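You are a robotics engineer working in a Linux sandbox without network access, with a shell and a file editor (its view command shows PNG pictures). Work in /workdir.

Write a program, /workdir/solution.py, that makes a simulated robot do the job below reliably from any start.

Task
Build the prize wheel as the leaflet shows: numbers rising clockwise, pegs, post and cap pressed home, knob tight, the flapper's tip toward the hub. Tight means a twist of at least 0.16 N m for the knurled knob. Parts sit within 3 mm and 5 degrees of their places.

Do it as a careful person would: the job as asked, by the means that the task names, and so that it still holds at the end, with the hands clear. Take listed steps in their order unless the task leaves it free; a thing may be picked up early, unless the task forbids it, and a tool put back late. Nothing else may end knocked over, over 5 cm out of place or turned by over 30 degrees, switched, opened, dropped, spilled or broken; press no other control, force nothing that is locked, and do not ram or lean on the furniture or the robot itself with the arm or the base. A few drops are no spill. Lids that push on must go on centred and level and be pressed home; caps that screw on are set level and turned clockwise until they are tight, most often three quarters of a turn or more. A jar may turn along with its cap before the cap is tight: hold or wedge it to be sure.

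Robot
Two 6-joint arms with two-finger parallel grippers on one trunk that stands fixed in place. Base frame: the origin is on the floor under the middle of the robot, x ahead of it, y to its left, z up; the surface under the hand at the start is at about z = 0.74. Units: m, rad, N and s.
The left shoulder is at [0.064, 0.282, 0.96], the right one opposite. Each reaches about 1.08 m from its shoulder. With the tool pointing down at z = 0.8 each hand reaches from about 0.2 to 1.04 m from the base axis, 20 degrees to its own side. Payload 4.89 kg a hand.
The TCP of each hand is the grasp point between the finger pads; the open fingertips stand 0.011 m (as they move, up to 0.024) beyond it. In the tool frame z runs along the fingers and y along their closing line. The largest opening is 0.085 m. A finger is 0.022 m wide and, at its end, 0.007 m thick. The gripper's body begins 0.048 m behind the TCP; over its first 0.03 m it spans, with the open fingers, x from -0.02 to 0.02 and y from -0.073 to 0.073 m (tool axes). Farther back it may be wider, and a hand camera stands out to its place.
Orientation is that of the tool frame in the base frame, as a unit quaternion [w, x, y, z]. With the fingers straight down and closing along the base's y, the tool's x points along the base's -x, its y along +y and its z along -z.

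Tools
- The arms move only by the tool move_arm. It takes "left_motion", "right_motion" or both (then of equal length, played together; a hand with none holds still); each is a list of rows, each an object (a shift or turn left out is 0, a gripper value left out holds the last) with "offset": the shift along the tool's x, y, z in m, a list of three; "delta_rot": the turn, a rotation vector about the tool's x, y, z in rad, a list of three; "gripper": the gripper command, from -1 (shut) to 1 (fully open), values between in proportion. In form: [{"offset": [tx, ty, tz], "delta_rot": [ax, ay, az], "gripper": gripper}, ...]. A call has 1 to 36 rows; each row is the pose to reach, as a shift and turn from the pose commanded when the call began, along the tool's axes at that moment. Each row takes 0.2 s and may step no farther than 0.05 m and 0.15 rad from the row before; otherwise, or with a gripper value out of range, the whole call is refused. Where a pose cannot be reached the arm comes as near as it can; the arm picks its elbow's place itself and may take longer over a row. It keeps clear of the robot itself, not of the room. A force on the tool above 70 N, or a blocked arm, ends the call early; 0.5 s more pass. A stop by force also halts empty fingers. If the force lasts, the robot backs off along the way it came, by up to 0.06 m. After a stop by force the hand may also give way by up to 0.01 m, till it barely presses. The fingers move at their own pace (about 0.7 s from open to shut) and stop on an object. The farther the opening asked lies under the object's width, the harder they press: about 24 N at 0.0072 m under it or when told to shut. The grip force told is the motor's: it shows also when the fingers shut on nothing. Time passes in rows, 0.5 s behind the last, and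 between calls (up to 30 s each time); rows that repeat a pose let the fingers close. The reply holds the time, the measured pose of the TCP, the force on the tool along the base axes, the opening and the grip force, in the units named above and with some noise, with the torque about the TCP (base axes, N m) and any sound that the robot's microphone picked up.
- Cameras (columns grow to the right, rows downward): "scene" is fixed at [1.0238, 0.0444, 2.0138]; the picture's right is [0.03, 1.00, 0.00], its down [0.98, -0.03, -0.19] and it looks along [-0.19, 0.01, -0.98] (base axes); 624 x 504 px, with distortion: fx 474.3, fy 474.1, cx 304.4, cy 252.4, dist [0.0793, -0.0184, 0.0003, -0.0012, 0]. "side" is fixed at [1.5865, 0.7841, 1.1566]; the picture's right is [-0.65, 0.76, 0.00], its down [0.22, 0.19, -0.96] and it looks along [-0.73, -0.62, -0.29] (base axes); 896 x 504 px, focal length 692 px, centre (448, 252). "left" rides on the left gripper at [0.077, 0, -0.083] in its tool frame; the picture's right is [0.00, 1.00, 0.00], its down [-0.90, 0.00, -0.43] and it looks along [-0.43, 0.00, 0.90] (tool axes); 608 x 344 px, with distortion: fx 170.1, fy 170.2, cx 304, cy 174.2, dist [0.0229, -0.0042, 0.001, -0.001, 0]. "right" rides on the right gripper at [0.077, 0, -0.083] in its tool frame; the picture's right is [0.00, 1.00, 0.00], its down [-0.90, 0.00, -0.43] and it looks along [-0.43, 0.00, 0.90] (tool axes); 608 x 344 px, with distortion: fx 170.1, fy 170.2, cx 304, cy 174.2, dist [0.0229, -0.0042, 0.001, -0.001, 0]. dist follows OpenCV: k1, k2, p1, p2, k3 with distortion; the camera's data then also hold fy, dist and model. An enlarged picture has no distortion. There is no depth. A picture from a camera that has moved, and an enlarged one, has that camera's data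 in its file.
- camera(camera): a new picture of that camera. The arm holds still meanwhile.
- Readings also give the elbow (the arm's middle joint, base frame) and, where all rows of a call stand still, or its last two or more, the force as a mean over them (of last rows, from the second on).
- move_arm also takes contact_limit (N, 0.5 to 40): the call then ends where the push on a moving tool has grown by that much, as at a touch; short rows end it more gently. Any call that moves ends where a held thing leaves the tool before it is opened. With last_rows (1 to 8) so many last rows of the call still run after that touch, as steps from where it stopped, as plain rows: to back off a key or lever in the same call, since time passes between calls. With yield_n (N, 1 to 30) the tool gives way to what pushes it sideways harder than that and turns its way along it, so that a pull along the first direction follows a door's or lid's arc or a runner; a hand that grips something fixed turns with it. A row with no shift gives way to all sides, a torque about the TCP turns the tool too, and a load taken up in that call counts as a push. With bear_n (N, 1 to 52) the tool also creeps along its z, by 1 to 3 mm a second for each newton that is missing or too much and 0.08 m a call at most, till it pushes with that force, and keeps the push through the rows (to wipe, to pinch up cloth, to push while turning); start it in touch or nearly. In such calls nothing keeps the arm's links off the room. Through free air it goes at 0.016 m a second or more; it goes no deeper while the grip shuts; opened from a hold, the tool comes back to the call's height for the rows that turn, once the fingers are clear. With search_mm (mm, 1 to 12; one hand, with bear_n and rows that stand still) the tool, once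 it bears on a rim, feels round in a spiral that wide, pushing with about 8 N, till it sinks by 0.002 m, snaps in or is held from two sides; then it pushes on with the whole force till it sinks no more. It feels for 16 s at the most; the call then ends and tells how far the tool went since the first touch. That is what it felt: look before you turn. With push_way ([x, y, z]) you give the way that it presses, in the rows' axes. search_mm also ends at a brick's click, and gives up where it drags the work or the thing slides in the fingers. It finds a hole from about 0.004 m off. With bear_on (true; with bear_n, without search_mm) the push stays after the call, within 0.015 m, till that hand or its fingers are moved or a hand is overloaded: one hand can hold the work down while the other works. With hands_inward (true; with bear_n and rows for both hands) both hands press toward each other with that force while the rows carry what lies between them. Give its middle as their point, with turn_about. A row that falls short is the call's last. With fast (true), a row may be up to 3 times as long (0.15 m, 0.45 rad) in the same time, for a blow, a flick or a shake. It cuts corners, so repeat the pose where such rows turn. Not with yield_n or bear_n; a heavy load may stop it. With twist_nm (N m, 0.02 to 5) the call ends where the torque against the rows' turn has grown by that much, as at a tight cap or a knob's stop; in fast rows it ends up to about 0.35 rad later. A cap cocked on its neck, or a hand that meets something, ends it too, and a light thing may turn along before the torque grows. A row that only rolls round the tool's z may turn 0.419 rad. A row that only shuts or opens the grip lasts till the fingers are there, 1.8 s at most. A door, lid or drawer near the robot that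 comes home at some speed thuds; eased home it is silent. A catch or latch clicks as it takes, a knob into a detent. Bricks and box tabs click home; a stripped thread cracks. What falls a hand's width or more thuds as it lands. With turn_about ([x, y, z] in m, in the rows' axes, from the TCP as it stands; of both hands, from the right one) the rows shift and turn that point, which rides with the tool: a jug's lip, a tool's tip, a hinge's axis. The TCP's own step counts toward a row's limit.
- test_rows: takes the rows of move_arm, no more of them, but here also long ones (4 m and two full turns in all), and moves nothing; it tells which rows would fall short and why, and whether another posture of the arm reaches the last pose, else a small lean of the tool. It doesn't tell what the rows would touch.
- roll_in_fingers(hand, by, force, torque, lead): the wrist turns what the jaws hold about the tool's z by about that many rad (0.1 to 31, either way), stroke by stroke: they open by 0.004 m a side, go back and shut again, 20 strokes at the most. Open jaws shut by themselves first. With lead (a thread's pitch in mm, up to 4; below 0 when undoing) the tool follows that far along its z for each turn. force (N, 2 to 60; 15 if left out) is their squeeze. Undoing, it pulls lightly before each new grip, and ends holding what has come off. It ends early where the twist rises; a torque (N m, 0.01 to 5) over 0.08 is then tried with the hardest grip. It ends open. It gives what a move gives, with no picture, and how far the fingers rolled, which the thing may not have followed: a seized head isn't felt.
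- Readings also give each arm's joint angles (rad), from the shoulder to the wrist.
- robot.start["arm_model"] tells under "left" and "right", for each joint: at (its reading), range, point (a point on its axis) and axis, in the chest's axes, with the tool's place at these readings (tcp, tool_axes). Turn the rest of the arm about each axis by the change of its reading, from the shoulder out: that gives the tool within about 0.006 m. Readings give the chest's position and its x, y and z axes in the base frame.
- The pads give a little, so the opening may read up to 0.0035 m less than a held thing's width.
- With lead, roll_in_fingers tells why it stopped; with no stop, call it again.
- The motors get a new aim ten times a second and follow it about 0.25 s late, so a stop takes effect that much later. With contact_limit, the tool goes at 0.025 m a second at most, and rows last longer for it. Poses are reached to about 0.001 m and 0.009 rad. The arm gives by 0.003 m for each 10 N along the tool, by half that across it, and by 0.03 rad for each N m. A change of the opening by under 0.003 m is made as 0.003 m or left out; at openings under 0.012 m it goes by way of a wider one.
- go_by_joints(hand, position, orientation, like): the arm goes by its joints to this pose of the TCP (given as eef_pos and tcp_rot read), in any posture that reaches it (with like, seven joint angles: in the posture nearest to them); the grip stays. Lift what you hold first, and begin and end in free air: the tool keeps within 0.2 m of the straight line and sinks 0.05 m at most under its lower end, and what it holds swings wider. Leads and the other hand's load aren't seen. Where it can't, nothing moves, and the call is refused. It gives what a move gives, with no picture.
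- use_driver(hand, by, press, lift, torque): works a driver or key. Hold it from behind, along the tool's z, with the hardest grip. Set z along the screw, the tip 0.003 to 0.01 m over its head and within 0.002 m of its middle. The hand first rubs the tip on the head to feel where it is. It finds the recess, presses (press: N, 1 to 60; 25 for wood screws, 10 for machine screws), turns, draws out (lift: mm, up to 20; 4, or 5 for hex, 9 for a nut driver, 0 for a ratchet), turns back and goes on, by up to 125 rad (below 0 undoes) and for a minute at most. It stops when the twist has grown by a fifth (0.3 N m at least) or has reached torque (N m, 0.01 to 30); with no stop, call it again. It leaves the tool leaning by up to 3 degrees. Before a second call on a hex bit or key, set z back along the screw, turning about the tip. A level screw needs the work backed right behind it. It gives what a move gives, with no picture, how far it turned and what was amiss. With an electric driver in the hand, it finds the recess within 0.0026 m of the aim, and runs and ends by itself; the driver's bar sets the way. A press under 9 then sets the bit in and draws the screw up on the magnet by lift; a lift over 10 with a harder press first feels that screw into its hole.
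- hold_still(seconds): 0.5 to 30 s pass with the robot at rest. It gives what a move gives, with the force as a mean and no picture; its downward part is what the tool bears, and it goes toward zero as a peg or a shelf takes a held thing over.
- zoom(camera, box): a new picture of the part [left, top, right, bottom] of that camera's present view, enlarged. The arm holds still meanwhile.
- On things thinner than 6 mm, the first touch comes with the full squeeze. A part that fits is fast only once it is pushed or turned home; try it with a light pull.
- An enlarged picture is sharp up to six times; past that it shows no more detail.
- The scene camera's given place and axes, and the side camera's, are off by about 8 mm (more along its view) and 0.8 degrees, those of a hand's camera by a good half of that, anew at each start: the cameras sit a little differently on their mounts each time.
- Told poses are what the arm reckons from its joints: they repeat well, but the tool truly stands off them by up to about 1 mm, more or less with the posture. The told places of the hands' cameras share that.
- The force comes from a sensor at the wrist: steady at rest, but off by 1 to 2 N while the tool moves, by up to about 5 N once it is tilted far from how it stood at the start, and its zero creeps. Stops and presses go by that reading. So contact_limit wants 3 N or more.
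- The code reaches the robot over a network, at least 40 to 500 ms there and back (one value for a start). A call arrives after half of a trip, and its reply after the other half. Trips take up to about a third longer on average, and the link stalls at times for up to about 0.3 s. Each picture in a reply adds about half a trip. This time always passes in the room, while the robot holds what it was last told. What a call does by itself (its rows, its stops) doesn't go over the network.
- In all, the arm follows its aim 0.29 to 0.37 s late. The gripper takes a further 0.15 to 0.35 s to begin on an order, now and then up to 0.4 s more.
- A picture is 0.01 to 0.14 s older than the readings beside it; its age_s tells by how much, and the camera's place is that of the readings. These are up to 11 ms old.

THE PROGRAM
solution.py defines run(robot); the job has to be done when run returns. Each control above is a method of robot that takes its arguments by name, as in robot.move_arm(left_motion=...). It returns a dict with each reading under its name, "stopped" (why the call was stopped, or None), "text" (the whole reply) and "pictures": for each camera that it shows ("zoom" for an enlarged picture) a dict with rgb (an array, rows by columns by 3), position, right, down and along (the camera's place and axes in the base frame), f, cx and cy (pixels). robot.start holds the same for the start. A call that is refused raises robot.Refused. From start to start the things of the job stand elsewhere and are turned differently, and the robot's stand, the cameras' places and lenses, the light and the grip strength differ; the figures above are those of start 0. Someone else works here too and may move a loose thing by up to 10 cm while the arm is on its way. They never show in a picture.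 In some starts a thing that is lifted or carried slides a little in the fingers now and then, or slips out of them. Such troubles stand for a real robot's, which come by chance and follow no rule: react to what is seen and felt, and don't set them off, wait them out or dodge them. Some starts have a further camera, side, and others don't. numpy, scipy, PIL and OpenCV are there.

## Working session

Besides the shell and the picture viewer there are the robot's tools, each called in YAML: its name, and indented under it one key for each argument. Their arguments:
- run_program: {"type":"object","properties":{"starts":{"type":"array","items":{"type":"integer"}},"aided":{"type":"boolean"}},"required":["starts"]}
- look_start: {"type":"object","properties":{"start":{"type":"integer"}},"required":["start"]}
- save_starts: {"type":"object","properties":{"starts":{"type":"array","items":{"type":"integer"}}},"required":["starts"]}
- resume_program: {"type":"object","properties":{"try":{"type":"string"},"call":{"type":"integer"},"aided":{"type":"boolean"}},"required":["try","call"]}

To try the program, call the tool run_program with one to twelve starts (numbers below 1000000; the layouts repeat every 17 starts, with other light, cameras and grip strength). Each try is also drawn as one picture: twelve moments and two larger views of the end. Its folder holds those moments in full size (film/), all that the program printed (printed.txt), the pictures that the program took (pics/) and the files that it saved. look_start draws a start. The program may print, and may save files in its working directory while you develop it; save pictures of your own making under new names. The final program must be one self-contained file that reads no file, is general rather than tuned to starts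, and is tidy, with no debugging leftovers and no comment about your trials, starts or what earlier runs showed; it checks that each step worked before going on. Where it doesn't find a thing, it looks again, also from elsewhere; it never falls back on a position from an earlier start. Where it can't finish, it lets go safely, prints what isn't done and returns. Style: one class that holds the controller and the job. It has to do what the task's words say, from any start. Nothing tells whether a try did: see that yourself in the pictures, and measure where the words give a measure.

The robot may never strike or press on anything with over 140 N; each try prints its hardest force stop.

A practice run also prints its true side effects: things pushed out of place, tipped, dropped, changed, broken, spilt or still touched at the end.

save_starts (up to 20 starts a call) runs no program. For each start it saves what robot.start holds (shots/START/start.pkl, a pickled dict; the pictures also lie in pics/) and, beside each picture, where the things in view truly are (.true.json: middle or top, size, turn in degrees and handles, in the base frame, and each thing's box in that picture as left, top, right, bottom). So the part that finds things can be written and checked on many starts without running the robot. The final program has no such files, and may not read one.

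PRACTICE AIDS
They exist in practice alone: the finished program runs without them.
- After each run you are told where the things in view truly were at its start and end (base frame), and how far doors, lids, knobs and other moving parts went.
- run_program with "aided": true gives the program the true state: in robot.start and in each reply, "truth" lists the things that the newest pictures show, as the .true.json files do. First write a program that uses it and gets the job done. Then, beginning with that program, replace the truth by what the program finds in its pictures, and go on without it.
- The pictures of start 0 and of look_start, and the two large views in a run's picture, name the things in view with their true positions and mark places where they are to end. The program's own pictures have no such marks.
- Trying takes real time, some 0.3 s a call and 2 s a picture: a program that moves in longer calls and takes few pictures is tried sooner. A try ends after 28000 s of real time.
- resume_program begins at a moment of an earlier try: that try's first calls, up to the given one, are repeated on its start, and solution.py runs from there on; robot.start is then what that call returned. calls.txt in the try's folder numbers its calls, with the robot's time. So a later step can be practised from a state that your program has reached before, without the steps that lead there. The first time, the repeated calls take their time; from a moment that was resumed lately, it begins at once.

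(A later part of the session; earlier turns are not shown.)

```bash
cd /workdir; cat src/g_plan.py
```

```text
    # ------------------------------------------------------------ planning

    def seats(self, name):
        """The poses, in the frame of the thing that takes it, in which the part may be fitted."""
        host, seats = SEATS[name]
        if name in SEGMENTS[1:]:
            first = self.things[SEGMENTS[0]].seat
            seats = np.array([turn(z=-60 * DEG * SEGMENTS.index(name)) @ first])
        for peg in PEGS if name in PEGS else ():
            if self.fitted(peg):
                seats = seats[norm(seats[:, :3, 3] - self.things[peg].seat[:3, 3]) > 20 * MM]
        return host, seats

    def hold_costs(self, name, poses, solids, wanted=True):
        """For each hand, grasp and pose of the part, the effort of holding it there."""
        holds = KINDS[name].holds
        costs = np.full((2, len(holds), len(poses)), np.inf)
        for k, hand in enumerate(HANDS):
            for width in {hold.span for hold in holds}:
                chosen = np.flatnonzero(np.broadcast_to(wanted, costs.shape[:2])[k] & [hold.span == width for hold in holds])
                if len(chosen):
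                    tools = np.vstack([poses @ holds[g].tool for g in chosen])
                    costs[k, chosen] = self.effort(hand, tools, width + 6 * MM, solids).reshape(len(chosen), -1)
        return costs

    def takes(self, name, T, solids):
        """The alike poses of a part that rests at T, and the effort of taking it by each hand and grasp."""
        sort = KINDS[name]
        poses = T @ ROUND if sort.turns == 1 else T[None]
        extra = [abs(hold.tilt) / (45 * DEG) * (0.1 if name in PEGS else 0.9) + hold.rough for hold in sort.holds]
        return poses, self.hold_costs(name, poses, solids) + np.c_[extra]

    @staticmethod
    def fit_holds(name):
        """Which grasps will do for fitting a part. A leaning hand has to see the part from its side."""
        tools = np.array([hold.tool for hold in KINDS[name].holds])
        lean = np.arccos(-tools[:, 2, 2].clip(-1, 1))
        fine = np.array([not hold.rough for hold in KINDS[name].holds])
        return fine & ((lean < 25 * DEG) | ((lean < 66 * DEG) & (tools[:, 2, 0] < 0)))

    def finishes(self, name, wanted):
        """For each hand and grasp the least effort of fitting the part, its seat, and by how much the
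        wheel has to be turned first."""
        host, seats = self.seats(name)
        wanted = wanted & self.fit_holds(name)
        start = self.things[host].T
        best = Record(cost=np.full(wanted.shape, np.inf), seat=np.zeros((*wanted.shape, 4, 4)), turn=np.zeros(wanted.shape))
        period = 360 if name in SEGMENTS[1:] or (name in PEGS and len(seats) < len(SEATS[name][1])) else 60
        for angle in wrap(np.arange(0, period if host == "wheel" else 1, 30) * DEG, period * DEG):
            self.move_thing(host, start @ turn(z=angle))
            costs = self.hold_costs(name, self.things[host].T @ seats, self.solids([name]), wanted)
            least = costs.min(2) + (angle != 0) * (TURN_COST + 0.1 * abs(angle))
            better = least < best.cost
            best.cost[better], best.seat[better], best.turn[better] = least[better], seats[costs.argmin(2)][better], angle
            if best.cost.min() < TURN_COST:
                break
        self.move_thing(host, start)
        return best

    def free_spots(self, name):
        """Places on the table, handy for either arm or both, where the part is in nothing's way."""
        spots = grid(*[np.arange(low + 0.08, high - 0.08, 0.02) for low, high in self.table.T])
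        centres = np.c_[spots, np.full(len(spots), TABLE + 8 * MM)]
        solids = self.solids([name]) + placed(BUILT, self.things["base"].T)
        spare = gaps(solids, centres, np.full(len(spots), KINDS[name].radius), 0.06)
        remote = 0.3 * norm(spots - self.things["base"].T[:2, 3])
        awkward = np.array([np.abs(norm(spots - (SHOULDER * MIRROR[hand])[:2]) - 0.58) for hand in HANDS])
        chosen = []
        for demerit in np.repeat([awkward.max(0), *awkward], 4, 0):
            merit = np.where(spare > 15 * MM, 3 * spare - demerit - remote, -np.inf)
            for spot in chosen:
                merit[norm(spots - spot) < 0.07] = -np.inf
            if np.isfinite(merit.max()):
                chosen.append(spots[merit.argmax()])
        return chosen

    def plan(self, name, aside=False):
        """The part's next move: into its seat, else to a place from where it can get there. None if no
        hand can get at it."""
        sort, solids = KINDS[name], self.solids([name])
        poses, take = self.takes(name, self.things[name].T, solids)
        first = take.min(2)

        def move(costs, **rest):
            k, g = np.unravel_index(costs.argmin(), costs.shape)
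            return Record(name=name, hand=HANDS[k], hold=sort.holds[g], part=poses[take[k, g].argmin()],
                          cost=costs[k, g], **{key: value[k, g] for key, value in rest.items()})

        best = self.plan_drag(name) if first.min() > DRAG_COST and name not in ("post", "cap") else Record(cost=np.inf)
        if np.isfinite(first.min()):
            last = np.where([self.fit_holds(name)] * 2, 0, np.inf)
            if not aside:
                end = self.finishes(name, np.isfinite(first))
                best = min(best, move(first + end.cost, seat=end.seat, turn=end.turn), key=lambda move: move.cost)
                if best.cost < STAGE_COST + first.min() + 0.5:
                    return best
                last = self.finishes(name, np.ones(first.shape, bool)).cost
            handy = np.isfinite(first) & (first.argsort(1).argsort(1) < 10)
            for spot in self.free_spots(name):
                poses_there = shift(*spot, TABLE) @ spins(12) @ sort.rest
                there = self.hold_costs(name, poses_there, solids, handy | np.isfinite(last))
                onward = (there + last[..., None]).min((0, 1))
                costs = first[..., None] + there + (onward.min() if sort.turns == 1 else onward) + STAGE_COST
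                if costs.min() < best.cost:
                    best = move(costs.min(2), place=poses_there[costs.argmin(2)])
        return best if np.isfinite(best.cost) else None

    def drag_tips(self, name):
        """Poses of the shut hand with its fingertips on a part's top, and how ill each suits a pull."""
        corners = carry(self.things[name].T, KINDS[name].corners)
        face = corners[corners[:, 2] > corners[:, 2].max() - 0.5 * MM]
        middle, height = (face.min(0) + face.max(0)) / 2, face[0, 2] - TABLE
        outward = face[np.unique((face[:, :2] @ polar(1, np.arange(8) * 45 * DEG).T).argmax(0))] - middle
        offsets = np.vstack([np.zeros(3), 0.8 * outward if KINDS[name].radius > 2 * height else np.zeros((0, 3))])
        tips = [(shift(*middle + offset) @ ROUND @ DOWN @ turn(y=tilt) @ shift(PAD_HALF * np.sign(tilt), 0, -fingertip(0)),
                 np.full(len(ROUND), 40 * norm(offset) + 0.3 * abs(tilt)))
                for offset in offsets for tilt in np.outer((-1, 1), (0, 25, 36, 47, 56)).ravel()[1:] * DEG]
        return map(np.concatenate, zip(*tips))

    def plan_drag(self, name):
        """How a fingertip can pull a part over the table to where a hand can take it, or nearer to that.
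        A peg would roll, so it is only pulled along its length."""
        sort, T, solids = KINDS[name], self.things[name].T, self.solids([name])
        tips, demerits = self.drag_tips(name)
        options = [(cost, hand, k) for hand in HANDS for cost, k in
                   sorted(zip(self.effort(hand, tips, 0, solids) + demerits, range(len(tips))))[:6] if np.isfinite(cost)]
        rim = carry(T, sort.body.edges[::len(sort.body.edges) // 40 + 1, :3])
        angles = heading(T @ inverse(sort.rest)) + np.arange(0, 360, 180 if name in PEGS else 15) * DEG
        best = Record(cost=np.inf)
        for length, angle in grid((0.025, 0.045, 0.07, 0.1, 0.14, 0.18), angles) if options else ():
            steps = np.array([shift(*polar(share * length, angle)) for share in np.linspace(0, 1, 13)[1:]])
            there = steps[-1] @ T
            swept = np.vstack([carry(step, rim) for step in steps])
            room = gaps(solids, swept, np.zeros(len(swept)), 12 * MM).reshape(len(steps), -1).min(1)
            inside = (there[:2, 3] > self.table[0] + 0.06).all() and (there[:2, 3] < self.table[1] - 0.06).all()
            if not inside or (room < np.minimum(room[0], 6 * MM)).any() or room[0] < 0:
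                continue
            far = min(norm(there[:2, 3] - (SHOULDER * MIRROR[hand])[:2]) for hand in HANDS)
            cost = DRAG_COST + 6 * length + min(self.takes(name, there, solids)[1].min(), 20 * max(far, 0.8))
            for start, hand, k in options:
                if cost + start < best.cost:
                    total = cost + max(start, self.effort(hand, steps[2::3] @ tips[k], 0, solids).max())
                    if total < best.cost:
                        best = Record(name=name, hand=hand, tool=tips[k], step=steps[-1], cost=total)
        return best

    def in_the_way(self):
        """The loose parts that would be hard to take once the wheel is on the base."""
        wheel = placed(BUILT, self.things["base"].T)
        names, order = [], [name for name in sum(STEPS[2:], []) if name in self.things]
        for k, name in enumerate(order):
            T = self.things[name].T
            if gaps(wheel, T[None, :3, 3], np.array([KINDS[name].radius]), 1.0)[0] < 0.1 and name != "post":
                others = self.solids(["wheel", *order[:k + 1]])
                before, after = (self.takes(name, T, solids)[1].min() for solids in (others, others + wheel))
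                if after > before + 0.7 + 0.4 * self.doubt:
                    names.append(name)
        return names

    def neighbours(self, name):
        """The loose parts next to a part, the nearest first."""
        centre = carry(self.things[name].T, KINDS[name].corners.mean(0))[None]
        apart = {other: gaps(self.things[other].solids, centre, np.array([KINDS[name].radius]), 1.0)[0]
                 for other in SEATS if other in self.things and other != name and not self.fitted(other)}
        return sorted((other for other in apart if apart[other] < 40 * MM), key=apart.get)

    def choose(self, names):
        """The next move toward fitting the easiest of some alike parts."""
        for name in self.in_the_way() if names == ["wheel"] else ():
            move = self.plan(name, aside=True)
            if move:
                return move
        moves = [move for move in map(self.plan, names) if move]
        if moves:
            return min(moves, key=lambda move: move.cost)
        for other in sum(map(self.neighbours, names), []):
            move = self.plan(other, aside=True)
            if move:
                return move
        raise Trouble(f"no hand can take the {names[0]}")
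```

```bash
cd /workdir; cat src/a_head.py src/b_kit.py
```

```text
"""Builds the prize wheel of the leaflet with two arms.

The scene camera charts the table, and the hand cameras measure each part and its seat by fitting
known outlines to their pictures. A planner chooses hand, grasp and way. Each part is looked at in
the hand, felt into its seat and checked there before the next step begins.
"""
from types import SimpleNamespace as Record

import cv2
import numpy as np
from scipy.spatial import ConvexHull
from scipy.spatial.transform import Rotation

MM = 0.001
DEG = np.pi / 180
UP = np.array([0.0, 0.0, 1.0])
TABLE = 0.74
HANDS = ("left", "right")


# ---------------------------------------------------------------- rigid poses (4 x 4)

def pose(place=(0, 0, 0), axes=np.eye(3)):
    T = np.eye(4)
    T[:3, :3], T[:3, 3] = axes, place
    return T


def shift(x=0.0, y=0.0, z=0.0):
    return pose((x, y, z))


def turn(x=0.0, y=0.0, z=0.0):
    return pose(axes=cv2.Rodrigues(np.array([x, y, z], float))[0])


def inverse(T):
    return pose(-T[:3, :3].T @ T[:3, 3], T[:3, :3].T)


def carry(T, points):
    return points @ T[:3, :3].T + T[:3, 3]


def rotvec(T):
    return Rotation.from_matrix(T[..., :3, :3]).as_rotvec()


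def nudged(T, twist):
    """T shifted by twist[:3] and turned about its own origin by twist[3:], in outer axes."""
    return pose(T[:3, 3] + twist[:3], turn(*twist[3:])[:3, :3] @ T[:3, :3])


def twist_between(A, B):
    return np.r_[B[:3, 3] - A[:3, 3], rotvec(B @ inverse(A))]


def heading(T):
    return float(np.arctan2(T[1, 0], T[0, 0]))


def wrap(angle, period=2 * np.pi):
    return (angle + period / 2) % period - period / 2


def norm(v):
    return np.linalg.norm(v, axis=-1)


def unit(v):
    return v / np.maximum(norm(v), 1e-12)[..., None]


def polar(radius, angle):
    return np.stack([radius * np.cos(angle), radius * np.sin(angle)], -1)


def spins(count):
    return np.array([turn(z=2 * np.pi * k / count) for k in range(count)])


def grid(*axes):
    return np.stack(np.meshgrid(*axes, indexing="ij"), -1).reshape(-1, len(axes)).astype(float)


def span(reach, step):
    return np.arange(-round(reach / step), round(reach / step) + 1) * step


# ---------------------------------------------------------------- shapes (measures in mm)
# A shape holds edge samples (point, tangent, the normals of the two faces, whether the edge
# shows also where it is no outline), the cones whose outline depends on the view, and convex
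# solids.

def bevels(fineness):
    """Directions to all sides."""
    ways = grid(*[span(fineness, 1)] * 3)
    return unit(ways[np.abs(ways).max(1) == fineness])


def solid(corners, fineness=1):
    """A convex solid as its bounding planes. Those that cut its edges tell the room around it better."""
    normals = np.unique(np.vstack([ConvexHull(corners).equations[:, :3], bevels(fineness)]).round(6), axis=0)
    return Record(corners=corners, normals=normals, offsets=(corners @ normals.T).max(0))


def placed(solids, T):
    return [Record(corners=carry(T, s.corners), normals=s.normals @ T[:3, :3].T,
                   offsets=s.offsets + s.normals @ T[:3, :3].T @ T[:3, 3]) for s in solids]


def shape(edges=(), cones=(), solids=()):
    return Record(edges=np.vstack([np.zeros((0, 13)), *edges]), cones=list(cones), solids=list(solids))


def joined(*shapes):
    return shape([s.edges for s in shapes], [c for s in shapes for c in s.cones],
                 [b for s in shapes for b in s.solids])


def moved(body, T):
    """An upright shape, shifted and turned about the vertical."""
    vectors = [body.edges[:, k:k + 3] @ T[:3, :3].T for k in (3, 6, 9)]
    cones = [np.r_[carry(T, np.r_[c[:2], 0])[:2], c[2:] + (0, T[2, 3], 0, T[2, 3])] for c in body.cones]
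    return shape([np.c_[carry(T, body.edges[:, :3]), *vectors, body.edges[:, 12]]], cones, placed(body.solids, T))


def circle(radius, z, at, below=(0, 1), above=(0, 1), crisp=True):
    count = 12 * int(np.clip(2 + radius // 5.3, 2, 14))
    out = np.c_[polar(1, np.arange(count) * 2 * np.pi / count), np.zeros(count)]
    faces = [out * n[0] + UP * n[1] for n in (below, above)]
    return np.c_[(out * radius + [*at, z]) * MM, np.cross(UP, out), *faces, np.full(count, crisp)]


def ring(radius, z, at=(0, 0)):
    """A hole's mouth or a painted line."""
    return shape([circle(radius, z, at)])


def lathe(profile, at=(0, 0), crisp=()):
    """A convex body of revolution; the profile lists (radius, z) from the bottom up."""
    profile = np.array(profile, float)
    steps = np.diff(profile, axis=0)
    normals = [(0, -1), *unit(np.c_[steps[:, 1], -steps[:, 0]]), (0, 1)]
    edges = [circle(r, z, at, normals[k], normals[k + 1], k in crisp) for k, (r, z) in enumerate(profile)]
    cones = [np.r_[at, profile[k], profile[k + 1]] * MM for k in range(len(steps)) if steps[k, 1] > 0.9]
    rim = polar(1, np.arange(24) * np.pi / 12)
    widest = np.flatnonzero(profile[:, 0] == profile[:, 0].max())[-1]
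    rings = (profile[widest, 0], profile[0, 1]), profile[widest], profile[-1]
    if profile[0, 0] < profile[widest, 0] - 0.1:
        rings = profile[0], *rings[1:]
    return shape(edges, cones, [solid(np.vstack([np.c_[rim * r + at, np.full(24, z)] for r, z in rings]) * MM)])


def prism(outline, low, high, spacing=2.0, crisp=True):
    """A convex, anticlockwise outline drawn up from low to high."""
    outline = np.array(outline, float)
    edges = []
    for a, b in zip(outline, np.roll(outline, -1, 0)):
        count = int(norm(b - a) / spacing + 0.77) or 1
        points = a + np.outer((np.arange(count) + 0.5) / count, b - a)
        along = np.r_[unit(b - a), 0]
        for z, face, shows in ((low, -UP, False), (high, UP, crisp)):
            rest = np.r_[along, np.cross(along, UP), face, shows]
            edges.append(np.c_[points * MM, np.full(count, z * MM), np.tile(rest, (count, 1))])
    for before, a, b in zip(np.roll(outline, 1, 0), outline, np.roll(outline, -1, 0)):
        faces = [np.cross(np.r_[unit(d), 0], UP) for d in (a - before, b - a)]
        if faces[0] @ faces[1] < 0.9:
            edges += [np.r_[np.r_[a, z] * MM, UP, *faces, 0] for z in np.linspace(low, high, 6)[1:-1]]
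    corners = [np.r_[p, z] for p in outline for z in (low, high)]
    return shape(edges, solids=[solid(np.array(corners) * MM)])


def block(x, y, z, spacing=2.0, crisp=True):
    return prism([(x[0], y[0]), (x[1], y[0]), (x[1], y[1]), (x[0], y[1])], *z, spacing, crisp)


def hidden(solids, points, eye, margin=0.3 * MM):
    """Which points have one of the solids between them and the eye."""
    out = np.zeros(len(points), bool)
    rays = eye - points
    for s in solids:
        beyond = s.normals @ eye > s.offsets - margin
        room = s.offsets - margin - points @ s.normals.T
        near = np.flatnonzero(~(room[:, beyond] < 0).any(1))
        rate = rays[near] @ s.normals.T
        t = room[near] / np.where(np.abs(rate) < 1e-12, 1e-12, rate)
        out[near] |= np.where(rate < 0, t, 0).max(1) < np.where(rate >= 0, t, 1).min(1)
    return out


def gaps(solids, centres, radii, most):
    """The free room between each sphere and the solids, up to most."""
    out = np.full(len(centres), most)
    low, high = ((centres + sign * (radii + most)[:, None]).T.copy() for sign in (-1, 1))
    for s in solids:
        near = np.flatnonzero(low[2] < s.corners[:, 2].max())
        for k in (0, 1):
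            near = near[(low[k, near] < s.corners[:, k].max()) & (high[k, near] > s.corners[:, k].min())]
        out[near] = np.minimum(out[near], (centres[near] @ s.normals.T - s.offsets).max(1) - radii[near])
    return out


def outline_of(body, eye):
    """Points and tangents of the edges that a shape shows to an eye in its frame."""
    e = body.edges
    first, second = (((eye - e[:, :3]) * e[:, k:k + 3]).sum(1) > 0 for k in (6, 9))
    rows = [e[(first != second) | (first & (e[:, 12] > 0)), :6]]
    for x, y, r0, z0, r1, z1 in body.cones:
        away = eye[:2] - (x, y)
        cosine = (r0 + (r1 - r0) / (z1 - z0) * (eye[2] - z0)) / max(norm(away), 1e-9)
        if abs(cosine) < 1:
            count = int((z1 - z0) / (1.3 * MM)) + 1
            for angle in np.arctan2(away[1], away[0]) + np.array([-1, 1]) * np.arccos(cosine):
                a, b = (np.r_[polar(r, angle) + (x, y), z] for r, z in ((r0, z0), (r1, z1)))
                points = a + np.outer((np.arange(count) + 0.5) / count, b - a)
                rows.append(np.c_[points, np.tile(unit(b - a), (count, 1))])
    rows = np.vstack(rows)
    rows = rows[~hidden(body.solids, rows[:, :3], eye)]
    return rows[:, :3], rows[:, 3:]


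# ---------------------------------------------------------------- the robot

MIRROR = dict(left=np.array([1, -1, 1]), right=np.ones(3))  # the left arm is the right one's mirror image
SHOULDER = np.array([0.06, -0.42, 0.96])
UPPER_ARM, FOREARM, WRIST_ASIDE, WRIST_LINK, HAND_LENGTH = 0.425, 0.392, 0.134, 0.1, 0.242
JOINT_LIMITS = np.array([(-1.6, 1.6), (-0.7, 1.85), (0.22, 2.6), (-1.25, 1.25), (0.4, 2.74), (-3.0, 3.0)]).T
DOWN = pose(axes=np.diag([-1.0, 1.0, -1.0]))
PARKED = {hand: shift(*MIRROR[hand] * (0.42, -0.45, 1.12)) @ DOWN for hand in HANDS}
# Spheres along upper arm, elbow, forearm and wrist: shares of the two long limbs, the offset to the
# inner side, the share of the wrist's link, and the radius with a margin.
ARM_SPHERES = np.array([*[(k, 0, 0.138, 0, 0.074) for k in np.linspace(0.45, 1, 10)],
                        *[(1, 0, k, 0, 0.064 + 0.07 * k) for k in (0.03, 0.065, 0.1)],
                        *[(1, k, 0.007, 0, 0.05) for k in np.linspace(0.1, 0.9, 9)], (1, 1, 0, 0, 0.072),
                        *[(1, 1, k, 0, 0.055) for k in (-0.025, 0.05, 0.09)],
                        *[(1, 1, 0.134, k, 0.055) for k in (-0.25, 0.1, 0.5, 1.1)]])
HOVER, CLOSE, WAY_ROOM = 50 * MM, 14 * MM, 20 * MM
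TURN_COST, STAGE_COST, DRAG_COST, GRAZE_COST = 1.0, 2.5, 5.0, 6.0
ROW_SHIFT, ROW_TURN = 40 * MM, 0.12
GIVE = np.array([0.15, 0.15, 0.3]) * MM  # of the arm, for each newton
OPEN, PAD_HALF = 85.2 * MM, 11 * MM
GROUND = placed(block((-2000, 2000), (-2000, 2000), (-99, 0), 999).solids, shift(z=TABLE))
HAND = block((-22, 22), (-75, 75), (-85, 25)).solids + block((-60, 100), (-50, 50), (-300, -80)).solids


def fingertip(width):
    """How far the fingers reach beyond the TCP at this opening."""
    return (np.sqrt(57.15 ** 2 - (width / MM / 2 - 6.3) ** 2) - 33.3) * MM


def hand_spheres(width):
    """Spheres (x, y, z, radius) that fill the hand; all but the fingers' hold a margin."""
    y, tip = width / MM / 2, fingertip(width) / MM
    side = [(x, y + 3.3, tip - 3.3 - back, 3.3) for x in (-7.7, -2.6, 2.6, 7.7) for back in (0, 5, 10, 16, 23, 30)]
    side += [(x, y + 8.3, tip - back, 5) for x in (-2.5, 2.5) for back in (11, 18, 26, 34)]
    side += [(x, y + out, tip - back, 12) for x in (-6, 6) for out, back in ((9, 47), (23, 54))]
    side += [(0, y / 2 + 16, tip - 65, 24), (0, y / 2 + 30, tip - 72, 24), (0, 50, -80, 28), (0, 14, -70, 25),
             (-38, 14, -102, 27), (83, 14, -101, 26)]
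    middle = [(55, 0, -112, 24), (0, 0, -112, 48), *[(0, 0, -back, 50) for back in (150, 190, 230, 270)]]
    return np.vstack([side, np.array(side) * (1, -1, 1, 1), middle]) * MM


def fingers(width):
    """Solids around the fingers, which hide things from the hand's camera."""
    y, tip = width / MM / 2, fingertip(width) / MM
    parts = ((12, [(y - 0.8, tip + 1), (y + 8, tip + 1), (y + 15, tip - 6), (y + 15, tip - 40), (y - 0.8, tip - 40)]),
             (21, [(y - 3, tip - 36), (y + 30, tip - 40), (76, -70), (0, -70), (0, -47)]))
    return [solid(np.array([(x, side * y, z) for x in (-half, half) for y, z in outline]) * MM)
            for side in (-1, 1) for half, outline in parts]


# ---------------------------------------------------------------- the kit (measures in mm)

SOCKET, PEG_CIRCLE, SEGMENT_CIRCLE, POST_IN_RACK = 142, 109.4, 73, 112
HOLES = polar(PEG_CIRCLE, np.arange(6) * 60 * DEG)

BASE = joined(lathe([(94, 0), (95, 1), (95, 10), (94.4, 11.4), (93, 12)]),
              block((80, 130), (-17.4, 17.4), (0, 12.3), crisp=False),
              lathe([(18, 0), (18, 21), (17, 22)], (SOCKET, 0)), ring(4.3, 22, (SOCKET, 0)),
              shape(solids=lathe([(92, 12), (30, 22)]).solids),
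              lathe([(5, 22), (5, 72)]), lathe([(4.2, 72), (4.2, 82.5), (3, 84)]))
BEARING = joined(lathe([(23.4, 0), (24, 0.6), (24, 9.2), (23.2, 10)]), ring(23.2, 10), ring(6.7, 10))
WHEEL = joined(lathe([(118, 0), (118, 12)], crisp=(1,)), lathe([(19, 12), (19, 23.2), (18.2, 24)]),
               ring(5.8, 24))
MOUTHS = joined(*[ring(3.1, 12, at) for at in HOLES])
RIBS = shape([moved(block((42, 98), (-1.4, 1.4), (12, 14.5), 3.0, False), spin).edges for spin in spins(6)])
SEGMENT = prism(np.vstack([polar(98.5, np.linspace(-28.8, 28.8, 13) * DEG), [(45.8, 24), (45.8, -24)]])
                - (SEGMENT_CIRCLE, 0), 0, 11.4)
PEG = joined(lathe([(1.8, 0), (3, 1.5), (3, 10)]), lathe([(5, 10), (5, 34.3), (3.7, 36)]))
COVER = joined(lathe([(55, 0), (55, 4.2), (54.4, 4.8)]), ring(47, 4.8), ring(50, 4.8),
               lathe([(19.8, 4.8), (19.8, 15.2), (19, 16)]), ring(5.8, 16))
KNOB = lathe([(15.3, 0), (16.3, 1), (16.3, 11.5), (14.4, 14.7), (7.2, 17)])
POST = joined(lathe([(2.8, -12), (4, -10.5), (4, 0)]), lathe([(8, 0), (8, 35)], crisp=(1,)),
              lathe([(3.5, 35), (3.5, 51), (2.2, 53)]))
FLAPPER = joined(lathe([(9.8, 0), (10.5, 0.8), (10.5, 9.3), (9.8, 10)]), ring(3.9, 10),
                 prism([(5, -8.3), (39.6, -1), (39.6, 1), (5, 8.3)], 0, 10, 1.3, False))
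CAP = lathe([(8.6, 0), (9, 0.5), (9, 12), (6.5, 14.4), (3, 15.8)])
RACK = block((-133, 133), (-15, 15), (0, 15))
LEAN = turn(y=61 * DEG)
LEAFLET = shape([block((-308, 0), (-210, 210), (-2, 0), 5.0).edges], solids=[
    solid(np.array([(x, y, z) for x, z in ((0, 0), (-308, 0), (-118, -212)) for y in (-210, 210)]) * MM, 3)])

# Brightness, red over green and green over blue, as log ratios to the bare table: middle and spread.
COLOURS = dict(
    red=((-0.95, 1.35, 0.1), (0.7, 0.65, 0.45)), yellow=((-0.42, 0.14, 1.65), (0.35, 0.15, 0.65)),
    green=((-0.86, -1.45, 0.4), (0.45, 0.65, 0.3)), white=((0.33, -0.05, -0.1), (0.2, 0.07, 0.08)),
    blue=((-0.7, -1.15, -0.77), (0.45, 0.55, 0.35)), orange=((-0.6, 0.6, 1.25), (0.45, 0.2, 0.7)),
    wood=((-0.3, 0.165, 0.45), (0.6, 0.1, 0.3)), brass=((-0.7, 0.16, 1.05), (1.2, 0.2, 0.72)),
    steel=((-0.45, -0.13, -0.19), (1.1, 0.11, 0.12)), black=((-1.35, -0.07, -0.15), (0.8, 0.28, 0.38)),
    enamel=((-1.05, -0.58, 0.0), (0.75, 0.48, 0.22)), teak=((-0.7, 0.22, 0.13), (0.9, 0.14, 0.22)),
    rubber=((-1.4, -0.19, -0.29), (0.85, 0.22, 0.24)))


def grasps(width, low, angles=(0,), tilts=(0, 12, 24, 35, 45), at=(0, 0), askew=0, pad=-8):
    """Tool poses over a resting part. The closing line is level, at one of the angles to the part's
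    y; the tool leans about it by a tilt, either way, and the pads end low above the part's foot.
    Leaning pads touch it that far from their middle. Fingers that come askew need a wider span and
    turn the part square as they close."""
    tip, out = fingertip(width * MM), []
    for angle, tilt in grid(angles, np.union1d(tilts, np.negative(tilts))) * DEG:
        tool = turn(z=angle) @ DOWN @ turn(y=tilt)
        touch = carry(tool, np.array([pad * MM * np.clip(tilt / (15 * DEG), -1, 1), 0, tip - 3 * MM]))
        lowest = carry(tool, np.array([(side * PAD_HALF, 0, tip) for side in (-1, 1)]))[:, 2].min()
        there, tool = shift(*np.array(at) * MM), shift(*-touch[:2], low * MM - lowest) @ tool
        out.append(Record(tool=there @ turn(z=askew * DEG) @ tool, square=there @ tool, width=width * MM, tilt=tilt,
                          span=width * MM + 2 * PAD_HALF * abs(askew) * DEG, rough=False))
    return out


def kind(body, colour, turns=1, holds=(), rough=(), rest=np.eye(4)):
    """A sort of thing. It rests on the table in the pose rest, and turns headings tell it apart.
    The rough grasps only serve to get it out of a tight place."""
    corners = np.vstack([s.corners for s in body.solids])
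    holds = [Record(**{**vars(hold), "tool": inverse(rest) @ hold.tool, "square": inverse(rest) @ hold.square, "rough": k > 0})
             for k, some in enumerate((holds, rough)) for hold in some]
    return Record(body=body, colour=colour, turns=turns, holds=holds, rest=rest, corners=corners,
                  radius=norm(carry(rest, corners)[:, :2]).max())


PEG_HOLDS = grasps(10, 0.8, (0, 180), (0, 15, 25, 35, 45), (9, 0)) + grasps(10, 0.8, (0, 180), (0, 20), (-2, 0)) \
    + [hold for y in (-7, 0, 7) for hold in grasps(36, 1, (90, 270), (0,), (-2, y))] \
    + grasps(36, 0.8, (90, 270), (20, 40), (-2, 0))
PEG_ROUGH = [hold for x in (-3, 4, 11) for askew in (-32, -16, 16, 32)
             for hold in grasps(10, 0.8, (0, 180), (0, 15, 30, 45), (x, 0), askew)] \
    + [hold for x in (-12, 18) for askew in (-20, 0, 20) for hold in grasps(10, 0.8, (0, 180), (0,), (x, 0), askew)] \
    + [hold for x in (-7, 12) for askew in (-15, 0, 15) for hold in grasps(10, 0.8, (0, 180), (38,), (x, 0), askew)]
SEGMENTS = [f"segment {k + 1}" for k in range(6)]
PEGS = [f"peg {k + 1}" for k in range(6)]
KINDS = dict(
    base=kind(BASE, "enamel", 24),
    wheel=kind(WHEEL, "wood", 1, grasps(38, 14)),
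    rack=kind(RACK, "teak", 72),
    leaflet=kind(LEAFLET, None, 48, rest=LEAN),
    cover=kind(COVER, "black", 1, grasps(39.6, 6.8)),
    **{name: kind(SEGMENT, colour, 36, grasps(52.7, 5.5, (90, 270), at=(-0.9, 0)))
       for name, colour in zip(SEGMENTS, ("red", "yellow", "green", "white", "blue", "orange"))},
    post=kind(POST, "steel", 1, grasps(16, 12, tilts=(0, 12, 24))),
    bearing=kind(BEARING, "steel", 1, grasps(48, 1.8), grasps(48, 0.8, tilts=(38, 48), pad=4)),
    knob=kind(KNOB, "brass", 1, grasps(32.6, 3.5), grasps(32.6, 0.8, tilts=(38, 48), pad=9)),
    flapper=kind(FLAPPER, "red", 24, grasps(21, 1.8, (0, 180))),
    cap=kind(CAP, "rubber", 1, grasps(18, 2.5), grasps(18, 0.8, tilts=(38, 48), pad=9)),
    **dict.fromkeys(PEGS, kind(PEG, "brass", 24, PEG_HOLDS, PEG_ROUGH,
                               shift(z=5 * MM) @ turn(y=90 * DEG) @ shift(z=-20 * MM))))

# Where each part belongs: on which thing, and the poses in its frame that would do.
ROUND = spins(24)
SEATS = dict(
    bearing=("base", shift(z=22 * MM) @ ROUND),
    wheel=("base", shift(z=32 * MM) @ ROUND),
    cover=("base", shift(z=56 * MM) @ ROUND),
    knob=("base", shift(z=72 * MM) @ ROUND),
    post=("base", shift(SOCKET * MM, 0, 21.5 * MM) @ ROUND),
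    flapper=("post", np.array([shift(z=35 * MM) @ turn(z=np.pi)])),
    cap=("post", shift(z=45 * MM) @ ROUND),
    **dict.fromkeys(SEGMENTS, ("wheel", turn(z=30 * DEG) @ spins(6) @ shift(SEGMENT_CIRCLE * MM, 0, 12 * MM))),
    **dict.fromkeys(PEGS, ("wheel", np.vstack([shift(*at * MM, 2 * MM) @ ROUND for at in HOLES]))))
# Heights over each part's seat: where it first meets a rim, under which it has gone in, to which the hand
# lowers it at most, and under which a pushing fingertip shows it to be home, if it is pressed or screwed there.
FITTINGS = {name: Record(entry=entry * MM, within=within * MM, lowest=lowest * MM, home=home and home * MM)
            for names, entry, within, lowest, home in (
                (["bearing"], 62, 4, -8, None), (["wheel"], 52, 4, -8, None), (SEGMENTS, 4, 2.2, -8, None),
                (PEGS, 10, 6.3, -8, -2.8), (["cover"], 28, 4, -8, None), (["knob"], 12, 10.8, -8, 6),
                (["post"], 12, 6, -8, -1.5), (["flapper"], 18, 5, -8, None), (["cap"], 8, 5, 3, -1.5)) for name in names}
THREAD_LEAD, TIGHT, WHEEL_PLAY = 1.25, 0.24, 0.7 * MM
# The pushes that a part gets till it is home: the force, and the reach of a wiggle that frees it if it is cocked.
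WIGGLE = polar(np.sin(np.arange(30) * 36 * DEG), np.arange(30) * 6 * DEG)
PUSHES = [(12, 0), (20, 0), (24, 1.2 * MM), (30, 1.7 * MM), (36, 2 * MM)]
# Grasps for turning the things that are fitted, each with the alike poses that it may be taken in.
HANDLES = {name: Record(width=holds[0].width, tools=np.vstack([poses @ hold.tool for hold in holds])) for name, poses, holds in (
    ("hub", ROUND, grasps(38, 18, tilts=(0,))), ("peg", spins(6), grasps(10, 26, (0, 180), (0,), (PEG_CIRCLE, 0))),
    ("knob", ROUND, grasps(32.6, 5.5, tilts=(0,))), ("flapper", spins(2), grasps(21, 1.8, tilts=(0, 12))))}
# How a part may have moved between the pads, in the tool's axes: how unlikely that is, the twists
# to try, and the likely rest of the twist.
SLIPS = [(doubt, twists, np.c_[[x * MM, 0.5 * MM, z * MM, 0.003, swing, 0.02]]) for doubt, twists, x, z, swing in (
    (0.0, np.outer(span(2.1 * MM, 0.7 * MM), (0.78, 0, 0.62, 0, 0, 0)), 0.5, 0.2, 0.003),
    (0.03, grid(span(10 * MM, 0.7 * MM), *[[0]] * 5), 2, 0.2, 0.003),
    (0.06, grid([0], [0], span(10 * MM, 0.7 * MM), [0], [0], [0]), 0.2, 2, 0.003),
    (0.18, grid(span(10 * MM, 1 * MM), [0], span(9 * MM, 1.5 * MM), [0], span(0.24, 0.06), [0]), 2, 2, 0.05))]
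STEPS = [["bearing"], ["wheel"], *[[name] for name in SEGMENTS], PEGS, ["cover"], ["knob"], ["post"], ["flapper"], ["cap"]]
MOST_SETBACKS, MOST_MOVES = 10, 40  # for one part
SKIRT = lathe([(118, -32), (118, 0)]).solids + lathe([(103, 12), (103, 16)]).solids
BUILT = lathe([(121, 0), (121, 46)]).solids + lathe([(116, 46), (116, 72)]).solids

# ---------------------------------------------------------------- pictures

COLOUR_PLANES = np.array([[0.25, 0.25, 0.25], [0.9, -0.9, 0], [0.5, 0.5, -1.0]], np.float32)
TONE_PLANES = np.array([[1 / 3, 1 / 3, 1 / 3], [1, -1, 0], [0, 1, -1]], np.float32)
DARK, GAMMA, EDGE_FLOOR, PIXEL_SHIFT = 14, 1.5, 0.012, -0.5
CELL, CHART_CORNER, CHART_SIZE, CHART_LEVEL = 2 * MM, np.array([0.1, -0.85]), (600, 850), TABLE + 9 * MM
```

```bash
cd /workdir; cat src/i_job.py src/z_dev.py
```

```text
    # ------------------------------------------------------------ handling

    def opening(self, hand, tool, width, solids):
        """The widest useful opening around a part for which the fingers have room."""
        for spare in np.array([20, 14, 10, 8]) * MM:
            if self.room(hand, tool[None], hand_spheres(width + spare), solids).min() > 2.5 * MM:
                return width + spare
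        return width + 6 * MM

    @staticmethod
    def alike(name, T, like):
        """Of the poses that are all the same as T for a round part, the one nearest to like."""
        return T @ turn(z=heading(inverse(T) @ like)) if KINDS[name].turns == 1 or name in PEGS else T

    def lift(self, hand, height=HOVER):
        self.relax(hand)
        self.go(hand, shift(z=height) @ self.tool(hand), pace=0.5)

    def descend(self, hand, tool, width, name):
        """Brings the open fingers down around a thing."""
        over = max(s.corners[:, 2].max() for s in self.things[name].solids) - tool[2, 3] + fingertip(width)
        self.go(hand, shift(z=max(over, 10 * MM) + 6 * MM) @ tool, width)
        self.slide(hand, tool, contact_limit=6)
        self.note("at grasp", twist_between(tool, self.tool(hand)) / MM, self.force(hand))
        if self.tool(hand)[2, 3] > tool[2, 3] + 2.5 * MM:
            raise Trouble(f"the fingers met something at the {name}")
        self.relax(hand)

    def take(self, move):
        """Looks at a part from above, grips it and lifts it. Returns False if it lies otherwise than planned."""
        hand, name, hold = move.hand, move.name, move.hold
        self.travel(hand, shift(z=HOVER + KINDS[name].rest[2, 3]) @ move.part @ hold.tool, hold.span + 20 * MM)
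        self.measure(hand, name)
        part = self.alike(name, self.things[name].T, move.part)
        tool, solids = part @ hold.tool, self.solids([name])
        if norm(twist_between(move.part, part)[3:]) > 0.5 or np.isinf(self.effort(hand, tool[None], hold.span + 6 * MM, solids)):
            return False
        self.descend(hand, tool, self.opening(hand, tool, hold.span, solids), name)
        self.grip(hand, 0)
        self.note("grip", self.width(hand), hold.width, self.force(hand))
        if not hold.width - 4 * MM < self.width(hand) < hold.span + 2 * MM:
            raise Trouble(f"the fingers missed the {name}")
        grip = inverse(self.tool(hand)) @ tool @ inverse(hold.square)
        grip[1, 3] = inverse(hold.square)[1, 3]
        self.held = Record(hand=hand, name=name, grip=grip, width=hold.width)
        self.lift(hand)
        return True

    def let_go(self):
        """Opens the fingers and lifts them off."""
        hand, name = self.held.hand, self.held.name
        self.relax(hand)
        self.held = None
        self.grip(hand, self.opening(hand, self.tool(hand), self.width(hand) + 1.5 * MM, self.solids([name])))
        self.lift(hand)

    def height_over(self, place):
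        return self.things[self.held.name].T[2, 3] - place[2, 3]

    def set_down(self, place):
        """Lays the held part on a free place of the table."""
        hand, name, planned = self.held.hand, self.held.name, place @ inverse(self.held.grip)
        self.travel(hand, shift(z=25 * MM) @ planned)
        self.slide(hand, shift(z=-6 * MM) @ planned, contact_limit=4)
        self.note("laid", name, self.height_over(place) / MM)
        self.let_go()
        self.set_thing(name, place)

    def lay_aside(self):
        """Lays the held part down wherever the hand can do so best."""
        hand, name = self.held.hand, self.held.name
        places = np.vstack([shift(*spot, TABLE) @ spins(12) @ KINDS[name].rest for spot in self.free_spots(name)])
        costs = self.effort(hand, places @ inverse(self.held.grip), self.held.width + 8 * MM, self.solids([name]))
        self.set_down(places[costs.argmin()])

    def bear(self, hand, force, tools=None, **options):
        """Bears straight down with a force, in one place or along a way."""
        self.move(hand, tools or [self.tool(hand)] * 6, bear_n=force, push_way=(-self.tool(hand)[2, :3]).tolist(), **options)

    def drag(self, move):
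        """Pulls a part over the table with the shut fingertips."""
        hand, name, before = move.hand, move.name, self.middle(move.name)
        self.travel(hand, shift(z=HOVER) @ move.tool, OPEN / 2)
        self.measure(hand, name)
        tool = shift(*self.middle(name) - before) @ move.tool
        self.go(hand, shift(z=CLOSE) @ tool, 0)
        if not self.slide(hand, shift(z=-5 * MM) @ tool, contact_limit=4):
            raise Trouble(f"the fingertips missed the {name}")
        self.bear(hand, 4)
        self.bear(hand, 4, list(self.line(self.tool(hand), move.step @ self.tool(hand))[::2]))
        self.set_thing(name, move.step @ self.things[name].T)
        self.lift(hand)
        self.survey()

    def goal_for(self, place, planned):
        """The tool's pose that brings the held part to a place, near to the planned pose of the tool."""
        return self.alike(self.held.name, place, planned @ self.held.grip) @ inverse(self.held.grip)

    def rocked(self, name, place):
        """A peg's place as it leans when the wheel rocks under the push on its rim."""
        if name not in PEGS:
            return place
        axis = np.cross(UP, unit((place - self.things["wheel"].T)[:3, 3]))
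        return nudged(place @ shift(z=10 * MM), np.r_[0, 0, 0, axis * 2 * DEG]) @ shift(z=-10 * MM)

    def insert(self, place, planned, search):
        """Lowers the held part into a place, with a last look at it just before it can meet a rim.
        Returns whether it went in."""
        hand, name, fitting = self.held.hand, self.held.name, FITTINGS[self.held.name]
        self.slide(hand, shift(z=fitting.entry + 8 * MM) @ self.goal_for(place, planned), contact_limit=5)
        self.measure_load()
        goal = self.goal_for(place, planned)
        if not self.possible(hand, goal, self.held.width, self.solids([name])):
            raise Trouble(f"the {name} has slid too far in the fingers")
        over, end = shift(z=fitting.entry + 5 * MM) @ goal, shift(z=fitting.lowest) @ goal
        self.follow(hand, [*self.line(self.tool(hand), over), *self.line(over, end)], contact_limit=5)
        self.note("down", name, self.height_over(place) / MM, self.force(hand), twist_between(goal, self.tool(hand)) / MM)
        if search and self.height_over(place) > fitting.within:
            self.bear(hand, 8, search_mm=4)
            self.relax(hand)
            self.slide(hand, shift(z=min(fitting.lowest - self.height_over(place), 0)) @ self.tool(hand), contact_limit=5)
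            self.note("searched", name, self.height_over(place) / MM, self.force(hand), twist_between(goal, self.tool(hand)) / MM)
        return -6.5 * MM < self.height_over(place) < fitting.within

    def fit(self, move):
        """Brings the held part into its seat, lets it go and checks it there."""
        hand, name, host = move.hand, move.name, SEATS[move.name][0]
        eye = (move.seat @ move.hold.tool @ self.mount[hand])[2, 3] - move.seat[2, 3]
        above = shift(z=max(FITTINGS[name].entry + 30 * MM, 75 * MM - eye))
        self.focus = name
        self.home.discard(name)
        for attempt in range(3):
            self.travel(hand, above @ self.things[host].T @ move.seat @ move.hold.tool)
            self.measure_seat(hand, name)
            place = self.things[host].T @ move.seat
            if self.insert(self.rocked(name, place), place @ move.hold.tool, attempt > 0):
                self.let_go()
                seat = self.alike(name, move.seat, np.eye(4))
                self.set_thing(name, self.things[host].T @ seat, seat)
                self.inspect(hand, name)
                return
            self.lift(hand, above[2, 3] - self.height_over(place))
        raise Trouble(f"the {name} doesn't go into its seat")

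    def handiest(self, name, tools, width, angles=(0,)):
        """Of the tool's poses in a fitted thing's frame, the one that serves best while the thing, or the
        wheel that carries it, turns by the angles. Returns the effort, the hand and the pose."""
        T = self.things[name].T
        axle = self.things["wheel"].T if name in PEGS else T
        ways = np.array([axle @ turn(z=angle) @ inverse(axle) @ T for angle in angles])[:, None] @ tools
        options = []
        for hand in HANDS:
            joints = self.joints_for(hand, ways)
            costs = self.effort(hand, ways.reshape(-1, 4, 4), width, self.solids([name, *PEGS])).reshape(len(ways), -1).max(0)
            costs += 0.1 * np.abs(joints[0] - self.joints_for(hand, self.tool(hand))).sum(1)
            costs[(np.abs(np.diff(joints[..., 5], axis=0)) > 1).any(0)] = np.inf
            options.append((costs.min(), hand, tools[costs.argmin()]))
        return min(options, key=lambda option: option[0])

    def reach_for(self, name, tools, width, angles=(0,)):
        """Brings the handier hand over a fitted thing. Returns it and its best pose in the thing's frame."""
        cost, hand, tool = self.handiest(name, tools, width, angles)
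        if np.isinf(cost):
            raise Trouble(f"no hand can get at the {name}")
        above = shift(z=40 * MM) @ self.things[name].T @ tool
        self.travel(hand, above, width)
        self.inspect(hand, name)
        self.travel(hand, above, width)
        return hand, tool

    def spin(self, name, angle):
        """Turns the wheel on its axle or the flapper on its pin."""
        handle = HANDLES[name if name == "flapper" else "peg" if self.fitted("cover") else "hub"]
        shares, width = np.linspace(0, 1, int(abs(angle) / (8 * DEG)) + 2), handle.width + 8 * MM
        goal = self.things[name].T @ turn(z=angle)
        hand, tool = self.reach_for(name, handle.tools, width, angle * shares)
        start = self.things[name].T
        angle += wrap(heading(inverse(start) @ goal) - angle)
        self.descend(hand, start @ tool, width, name)
        self.grip(hand, handle.width - 3 * MM)
        self.follow(hand, [start @ turn(z=angle * share) @ tool for share in shares], pace=0.7)
        self.note("turned", self.force(hand), self.reading[hand + "_ft_torque"])
        self.grip(hand, width)
        self.move_thing(name, start @ turn(z=angle))
        self.lift(hand)
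        self.inspect(hand, name)

    def tighten(self):
        """Screws the knob down till it is tight."""
        handle = HANDLES["knob"]
        hand, tool = self.reach_for("knob", handle.tools, handle.width + 8 * MM, span(0.9, 0.45))
        tool = self.things["knob"].T @ tool
        self.slide(hand, shift(z=28 * MM) @ tool)
        for _ in range(6):
            self.slide(hand, tool, contact_limit=6)
            reply = self.call("roll_in_fingers", hand=hand, by=17, lead=THREAD_LEAD, torque=TIGHT, force=30)
            self.note("rolled", twist_between(tool, self.tool(hand)) / MM, self.force(hand))
            if reply["stopped"]:
                self.lift(hand)
                return
        raise Trouble("the knob doesn't get tight")

    def secure(self, name):
        """Presses or screws a part home. It is home once it snaps or the shut fingertips find it low enough."""
        tops = ROUND @ shift(z=KINDS[name].corners[:, 2].max()) @ DOWN @ shift(z=-fingertip(0))
        if name == "knob":
            self.tighten()
        elif name in PEGS and self.handiest(name, tops, 0)[0] > 2 * TURN_COST:
            angles = np.array([-90, -60, -30, 30, 60, 90]) * DEG
            self.spin("wheel", min(angles, key=lambda angle: self.handiest(name, tops, 0, [angle])[0] + 0.1 * abs(angle)))
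        hand, tool = self.reach_for(name, tops, 0)
        tool, self.focus = self.things[name].T @ tool, name
        self.go(hand, shift(z=14 * MM) @ tool)
        if not self.slide(hand, shift(z=-10 * MM) @ tool, contact_limit=5):
            raise Trouble(f"the fingertips missed the {name}")
        self.note("touched", name, twist_between(tool, self.tool(hand)) / MM, self.force(hand))
        for force, reach in [(6, 0)] if name == "knob" else PUSHES:
            self.move(hand, [shift(*self.force(hand) * GIVE * (1, 1, 0)) @ self.tool(hand)])
            strokes = [shift(*reach * at) @ self.tool(hand) for at in WIGGLE if reach]
            self.bear(hand, force, [self.tool(hand)] * 3 + strokes + [self.tool(hand)] * 3)
            if self.tool(hand)[2, 3] - tool[2, 3] < FITTINGS[name].home:
                self.home.add(name)
            self.note("pressed", name, force, name in self.home, twist_between(tool, self.tool(hand)) / MM, self.force(hand))
            if name in self.home:
                break
        self.lift(hand, 40 * MM)
        self.inspect(hand, name)
        if name not in self.home:
            raise Trouble(f"the {name} doesn't go home")

    # ------------------------------------------------------------ the job

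    def advance(self, names):
        """Makes the next move toward fitting the easiest of some alike parts."""
        if self.missing(names) == names:
            raise Trouble(f"the {names[0]} isn't to be seen")
        move = self.choose([name for name in names if name in self.things])
        self.note("plan", move)
        if hasattr(move, "step"):
            self.drag(move)
        elif getattr(move, "turn", 0):
            self.spin("wheel", move.turn)
        elif not self.take(move):
            return
        elif hasattr(move, "place"):
            self.set_down(move.place)
        else:
            self.fit(move)

    def turn_due(self, name):
        """How far the wheel has to turn for its blue segment to face the post, or the flapper for its tip
        to face the hub."""
        T, goal = (self.things[SEGMENTS[4]].T, 0) if name == "wheel" else (self.things[name].T, np.pi)
        return wrap(goal - heading(inverse(self.things["base"].T) @ T))

    def undone(self):
        return [name for name in sum(STEPS, []) if not self.fitted(name) or not (FITTINGS[name].home is None or name in self.home)]

    def due(self):
        """The parts that the leaflet's first open step still asks for."""
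        return next(filter(None, ([name for name in names if name in self.undone()] for names in STEPS)), [])

    def next_move(self):
        """Does the next thing of the leaflet's first open step."""
        if self.table is None:
            self.get_bearings()
        if self.due() == ["cover"]:
            self.review(SEGMENTS)
        due = self.due()
        loose = [name for name in due if not self.fitted(name)]
        if self.fitted("flapper") and abs(self.turn_due("flapper")) > 2.5 * DEG:
            self.spin("flapper", self.turn_due("flapper"))
        elif loose in (["cover"], ["flapper"]) and abs(self.turn_due("wheel")) > 5 * DEG:
            self.spin("wheel", np.clip(self.turn_due("wheel"), -120 * DEG, 120 * DEG))
        elif loose:
            self.advance(loose)
        else:
            self.secure(due[0])
        if due and not self.due():
            self.review(["flapper"])

    def finished(self):
        return not self.undone() and abs(self.turn_due("flapper")) <= 2.5 * DEG

    def clear_hands(self):
        """Gets the hands empty and away from all things."""
        for hand in HANDS:
            if self.tool(hand)[2, 3] < TABLE + 0.14:
                if not self.held and self.reading[hand + "_finger_force"] > 2:
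                    self.grip(hand, self.width(hand) + 8 * MM)
                self.relax(hand)
                self.go(hand, self.arm_at(hand, self.column(hand, self.tool(hand), TABLE + 0.15))[0], pace=0.5)
        if self.held:
            self.lay_aside()
        self.park()

    def build(self):
        """Works through the leaflet. After a setback it clears the hands and takes stock."""
        self.rise()
        troubled, moves, fewest = False, 0, np.inf
        while not self.finished() and self.doubt < MOST_SETBACKS and moves < MOST_MOVES:
            try:
                if troubled:
                    self.clear_hands()
                    if self.table is not None:
                        self.survey()
                troubled, moves = False, moves + 1
                self.checkpoint()
                self.next_move()
            except Trouble as trouble:
                print(f"Setback: {trouble}.")
                troubled, self.doubt = True, self.doubt + 1
            left = len(self.undone()) + sum(not self.fitted(name) for name in SEATS)
            if left < fewest:
                self.doubt, self.ghosts, moves, fewest = 0, [], 0, left
        try:
            self.clear_hands()
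        except Trouble as trouble:
            print(f"The hands aren't clear: {trouble}.")
        print("The prize wheel is built." if self.finished() else f"Not done: {', '.join(self.undone()) or 'aiming the flapper'}.")


def run(robot):
    WheelBuilder(robot).build()


# ======== development hooks (not part of the final program)
import base64, pickle, time, traceback, zlib
np.set_printoptions(precision=2, suppress=True, linewidth=200)
STATE = None
STOP = None


class Dev(WheelBuilder):
    calls = 0
    shots = 0
    truth = {}

    def call(self, control, **arguments):
        self.calls += 1
        reply = super().call(control, **arguments)
        if reply.get("stopped"):
            print("   stop:", str(reply["stopped"])[:110])
        if reply.get("heard"):
            print("[%d] heard" % self.calls, reply["heard"], self.focus)
        if reply.get("truth"):
            self.truth = reply["truth"]
        return reply

    def rise(self):
        if not STATE:
            super().rise()

    def note(self, *args):
        out, T = [], None
        for a in args:
            if isinstance(a, np.ndarray) and a.shape == (4, 4):
                T = a
                out.append("(%.1f %.1f %.1f h%.1f t%.1f)" % (*(a[:3, 3] * 1000 - (0, 0, 740)), heading(a) / DEG, np.arccos(min(a[2, 2], 1)) / DEG))
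            elif isinstance(a, Record) and hasattr(a, "rgb"):
                im = np.clip(np.maximum(a.rgb, 0) ** (1 / GAMMA) * 255 - 14, 0, 255).astype(np.uint8)[:, :, ::-1].copy()
                for p in self.seen_edges(a, KINDS[args[1]].body, T)[1]:
                    cv2.circle(im, (int(p[0] * 16), int(p[1] * 16)), 10, (255, 0, 255), -1, cv2.LINE_AA, 4)
                self.shots += 1
                tag = "v%03d_%s_%s" % (self.shots, args[0], args[1].replace(" ", ""))
                cv2.imwrite(tag + ".jpg", im)
                keep = {**vars(a), "rgb": a.rgb.astype(np.float16)}
                pickle.dump((keep, args[1], T, {n: (t.T, t.seat) for n, t in self.things.items()}, self.held and vars(self.held), {h: self.tool(h) for h in HANDS}), open(tag + ".pkl", "wb"))
                out.append("v%03d" % self.shots)
            elif isinstance(a, Record) and hasattr(a, "step"):
                out.append("%s %s DRAG %s cost %.1f" % (a.name, a.hand, a.step[:2, 3], a.cost))
            elif isinstance(a, Record):
                out.append("%s %s %s tilt %d w%.0f cost %.1f turn %d %s" % (a.name, a.hand, "rough" * a.hold.rough, round(a.hold.tilt / DEG), a.hold.width / MM, a.cost, round(getattr(a, "turn", 0) / DEG), a.place[:2, 3] if hasattr(a, "place") else ""))
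            elif isinstance(a, float):
                out.append("%.4g" % a)
            elif isinstance(a, np.ndarray) and args[0] in ('calibrate', 'adjust') and a.shape == (3,):
                out.append(str(a * 1000))
            else:
                out.append(str(a))
        if args[0] != "find":
            print("[%d %.0fs]" % (self.calls, self.reading["time"]), *out)

    def checkpoint(self):
        keep = {k: v for k, v in vars(self).items() if k not in ("robot", "lens")}
        keep["reading"] = {k: v for k, v in self.reading.items() if k != "pictures"}
        keep["things"] = {n: (t.T, t.seat) for n, t in self.things.items()}
        keep["lens"] = {c: Record(**{**vars(v), "rgb": None}) for c, v in self.lens.items()}
        pickle.dump(keep, open("state%04d.pkl" % self.calls, "wb"))
        print("== checkpoint", self.calls, "real %.0f" % (time.time() - BEGAN))
        if STOP and self.fitted(STOP):
            raise KeyboardInterrupt


def run(robot):
    global BEGAN
    BEGAN = time.time()
    if STATE:
        job = Dev.__new__(Dev)
        vars(job).update(pickle.loads(zlib.decompress(base64.b64decode(STATE))))
        job.robot, things, job.things = robot, job.things, {}
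        for name, (T, seat) in things.items():
            job.set_thing(name, T, seat)
        job.reading.update(robot.start)
    else:
        job = Dev(robot)
    try:
        job.build()
    except KeyboardInterrupt:
        pass
    except Exception:
        print(traceback.format_exc()[-700:])
    print("real %.0f s, %d calls" % (time.time() - BEGAN, job.calls))
    print("\n" * 1900)
```

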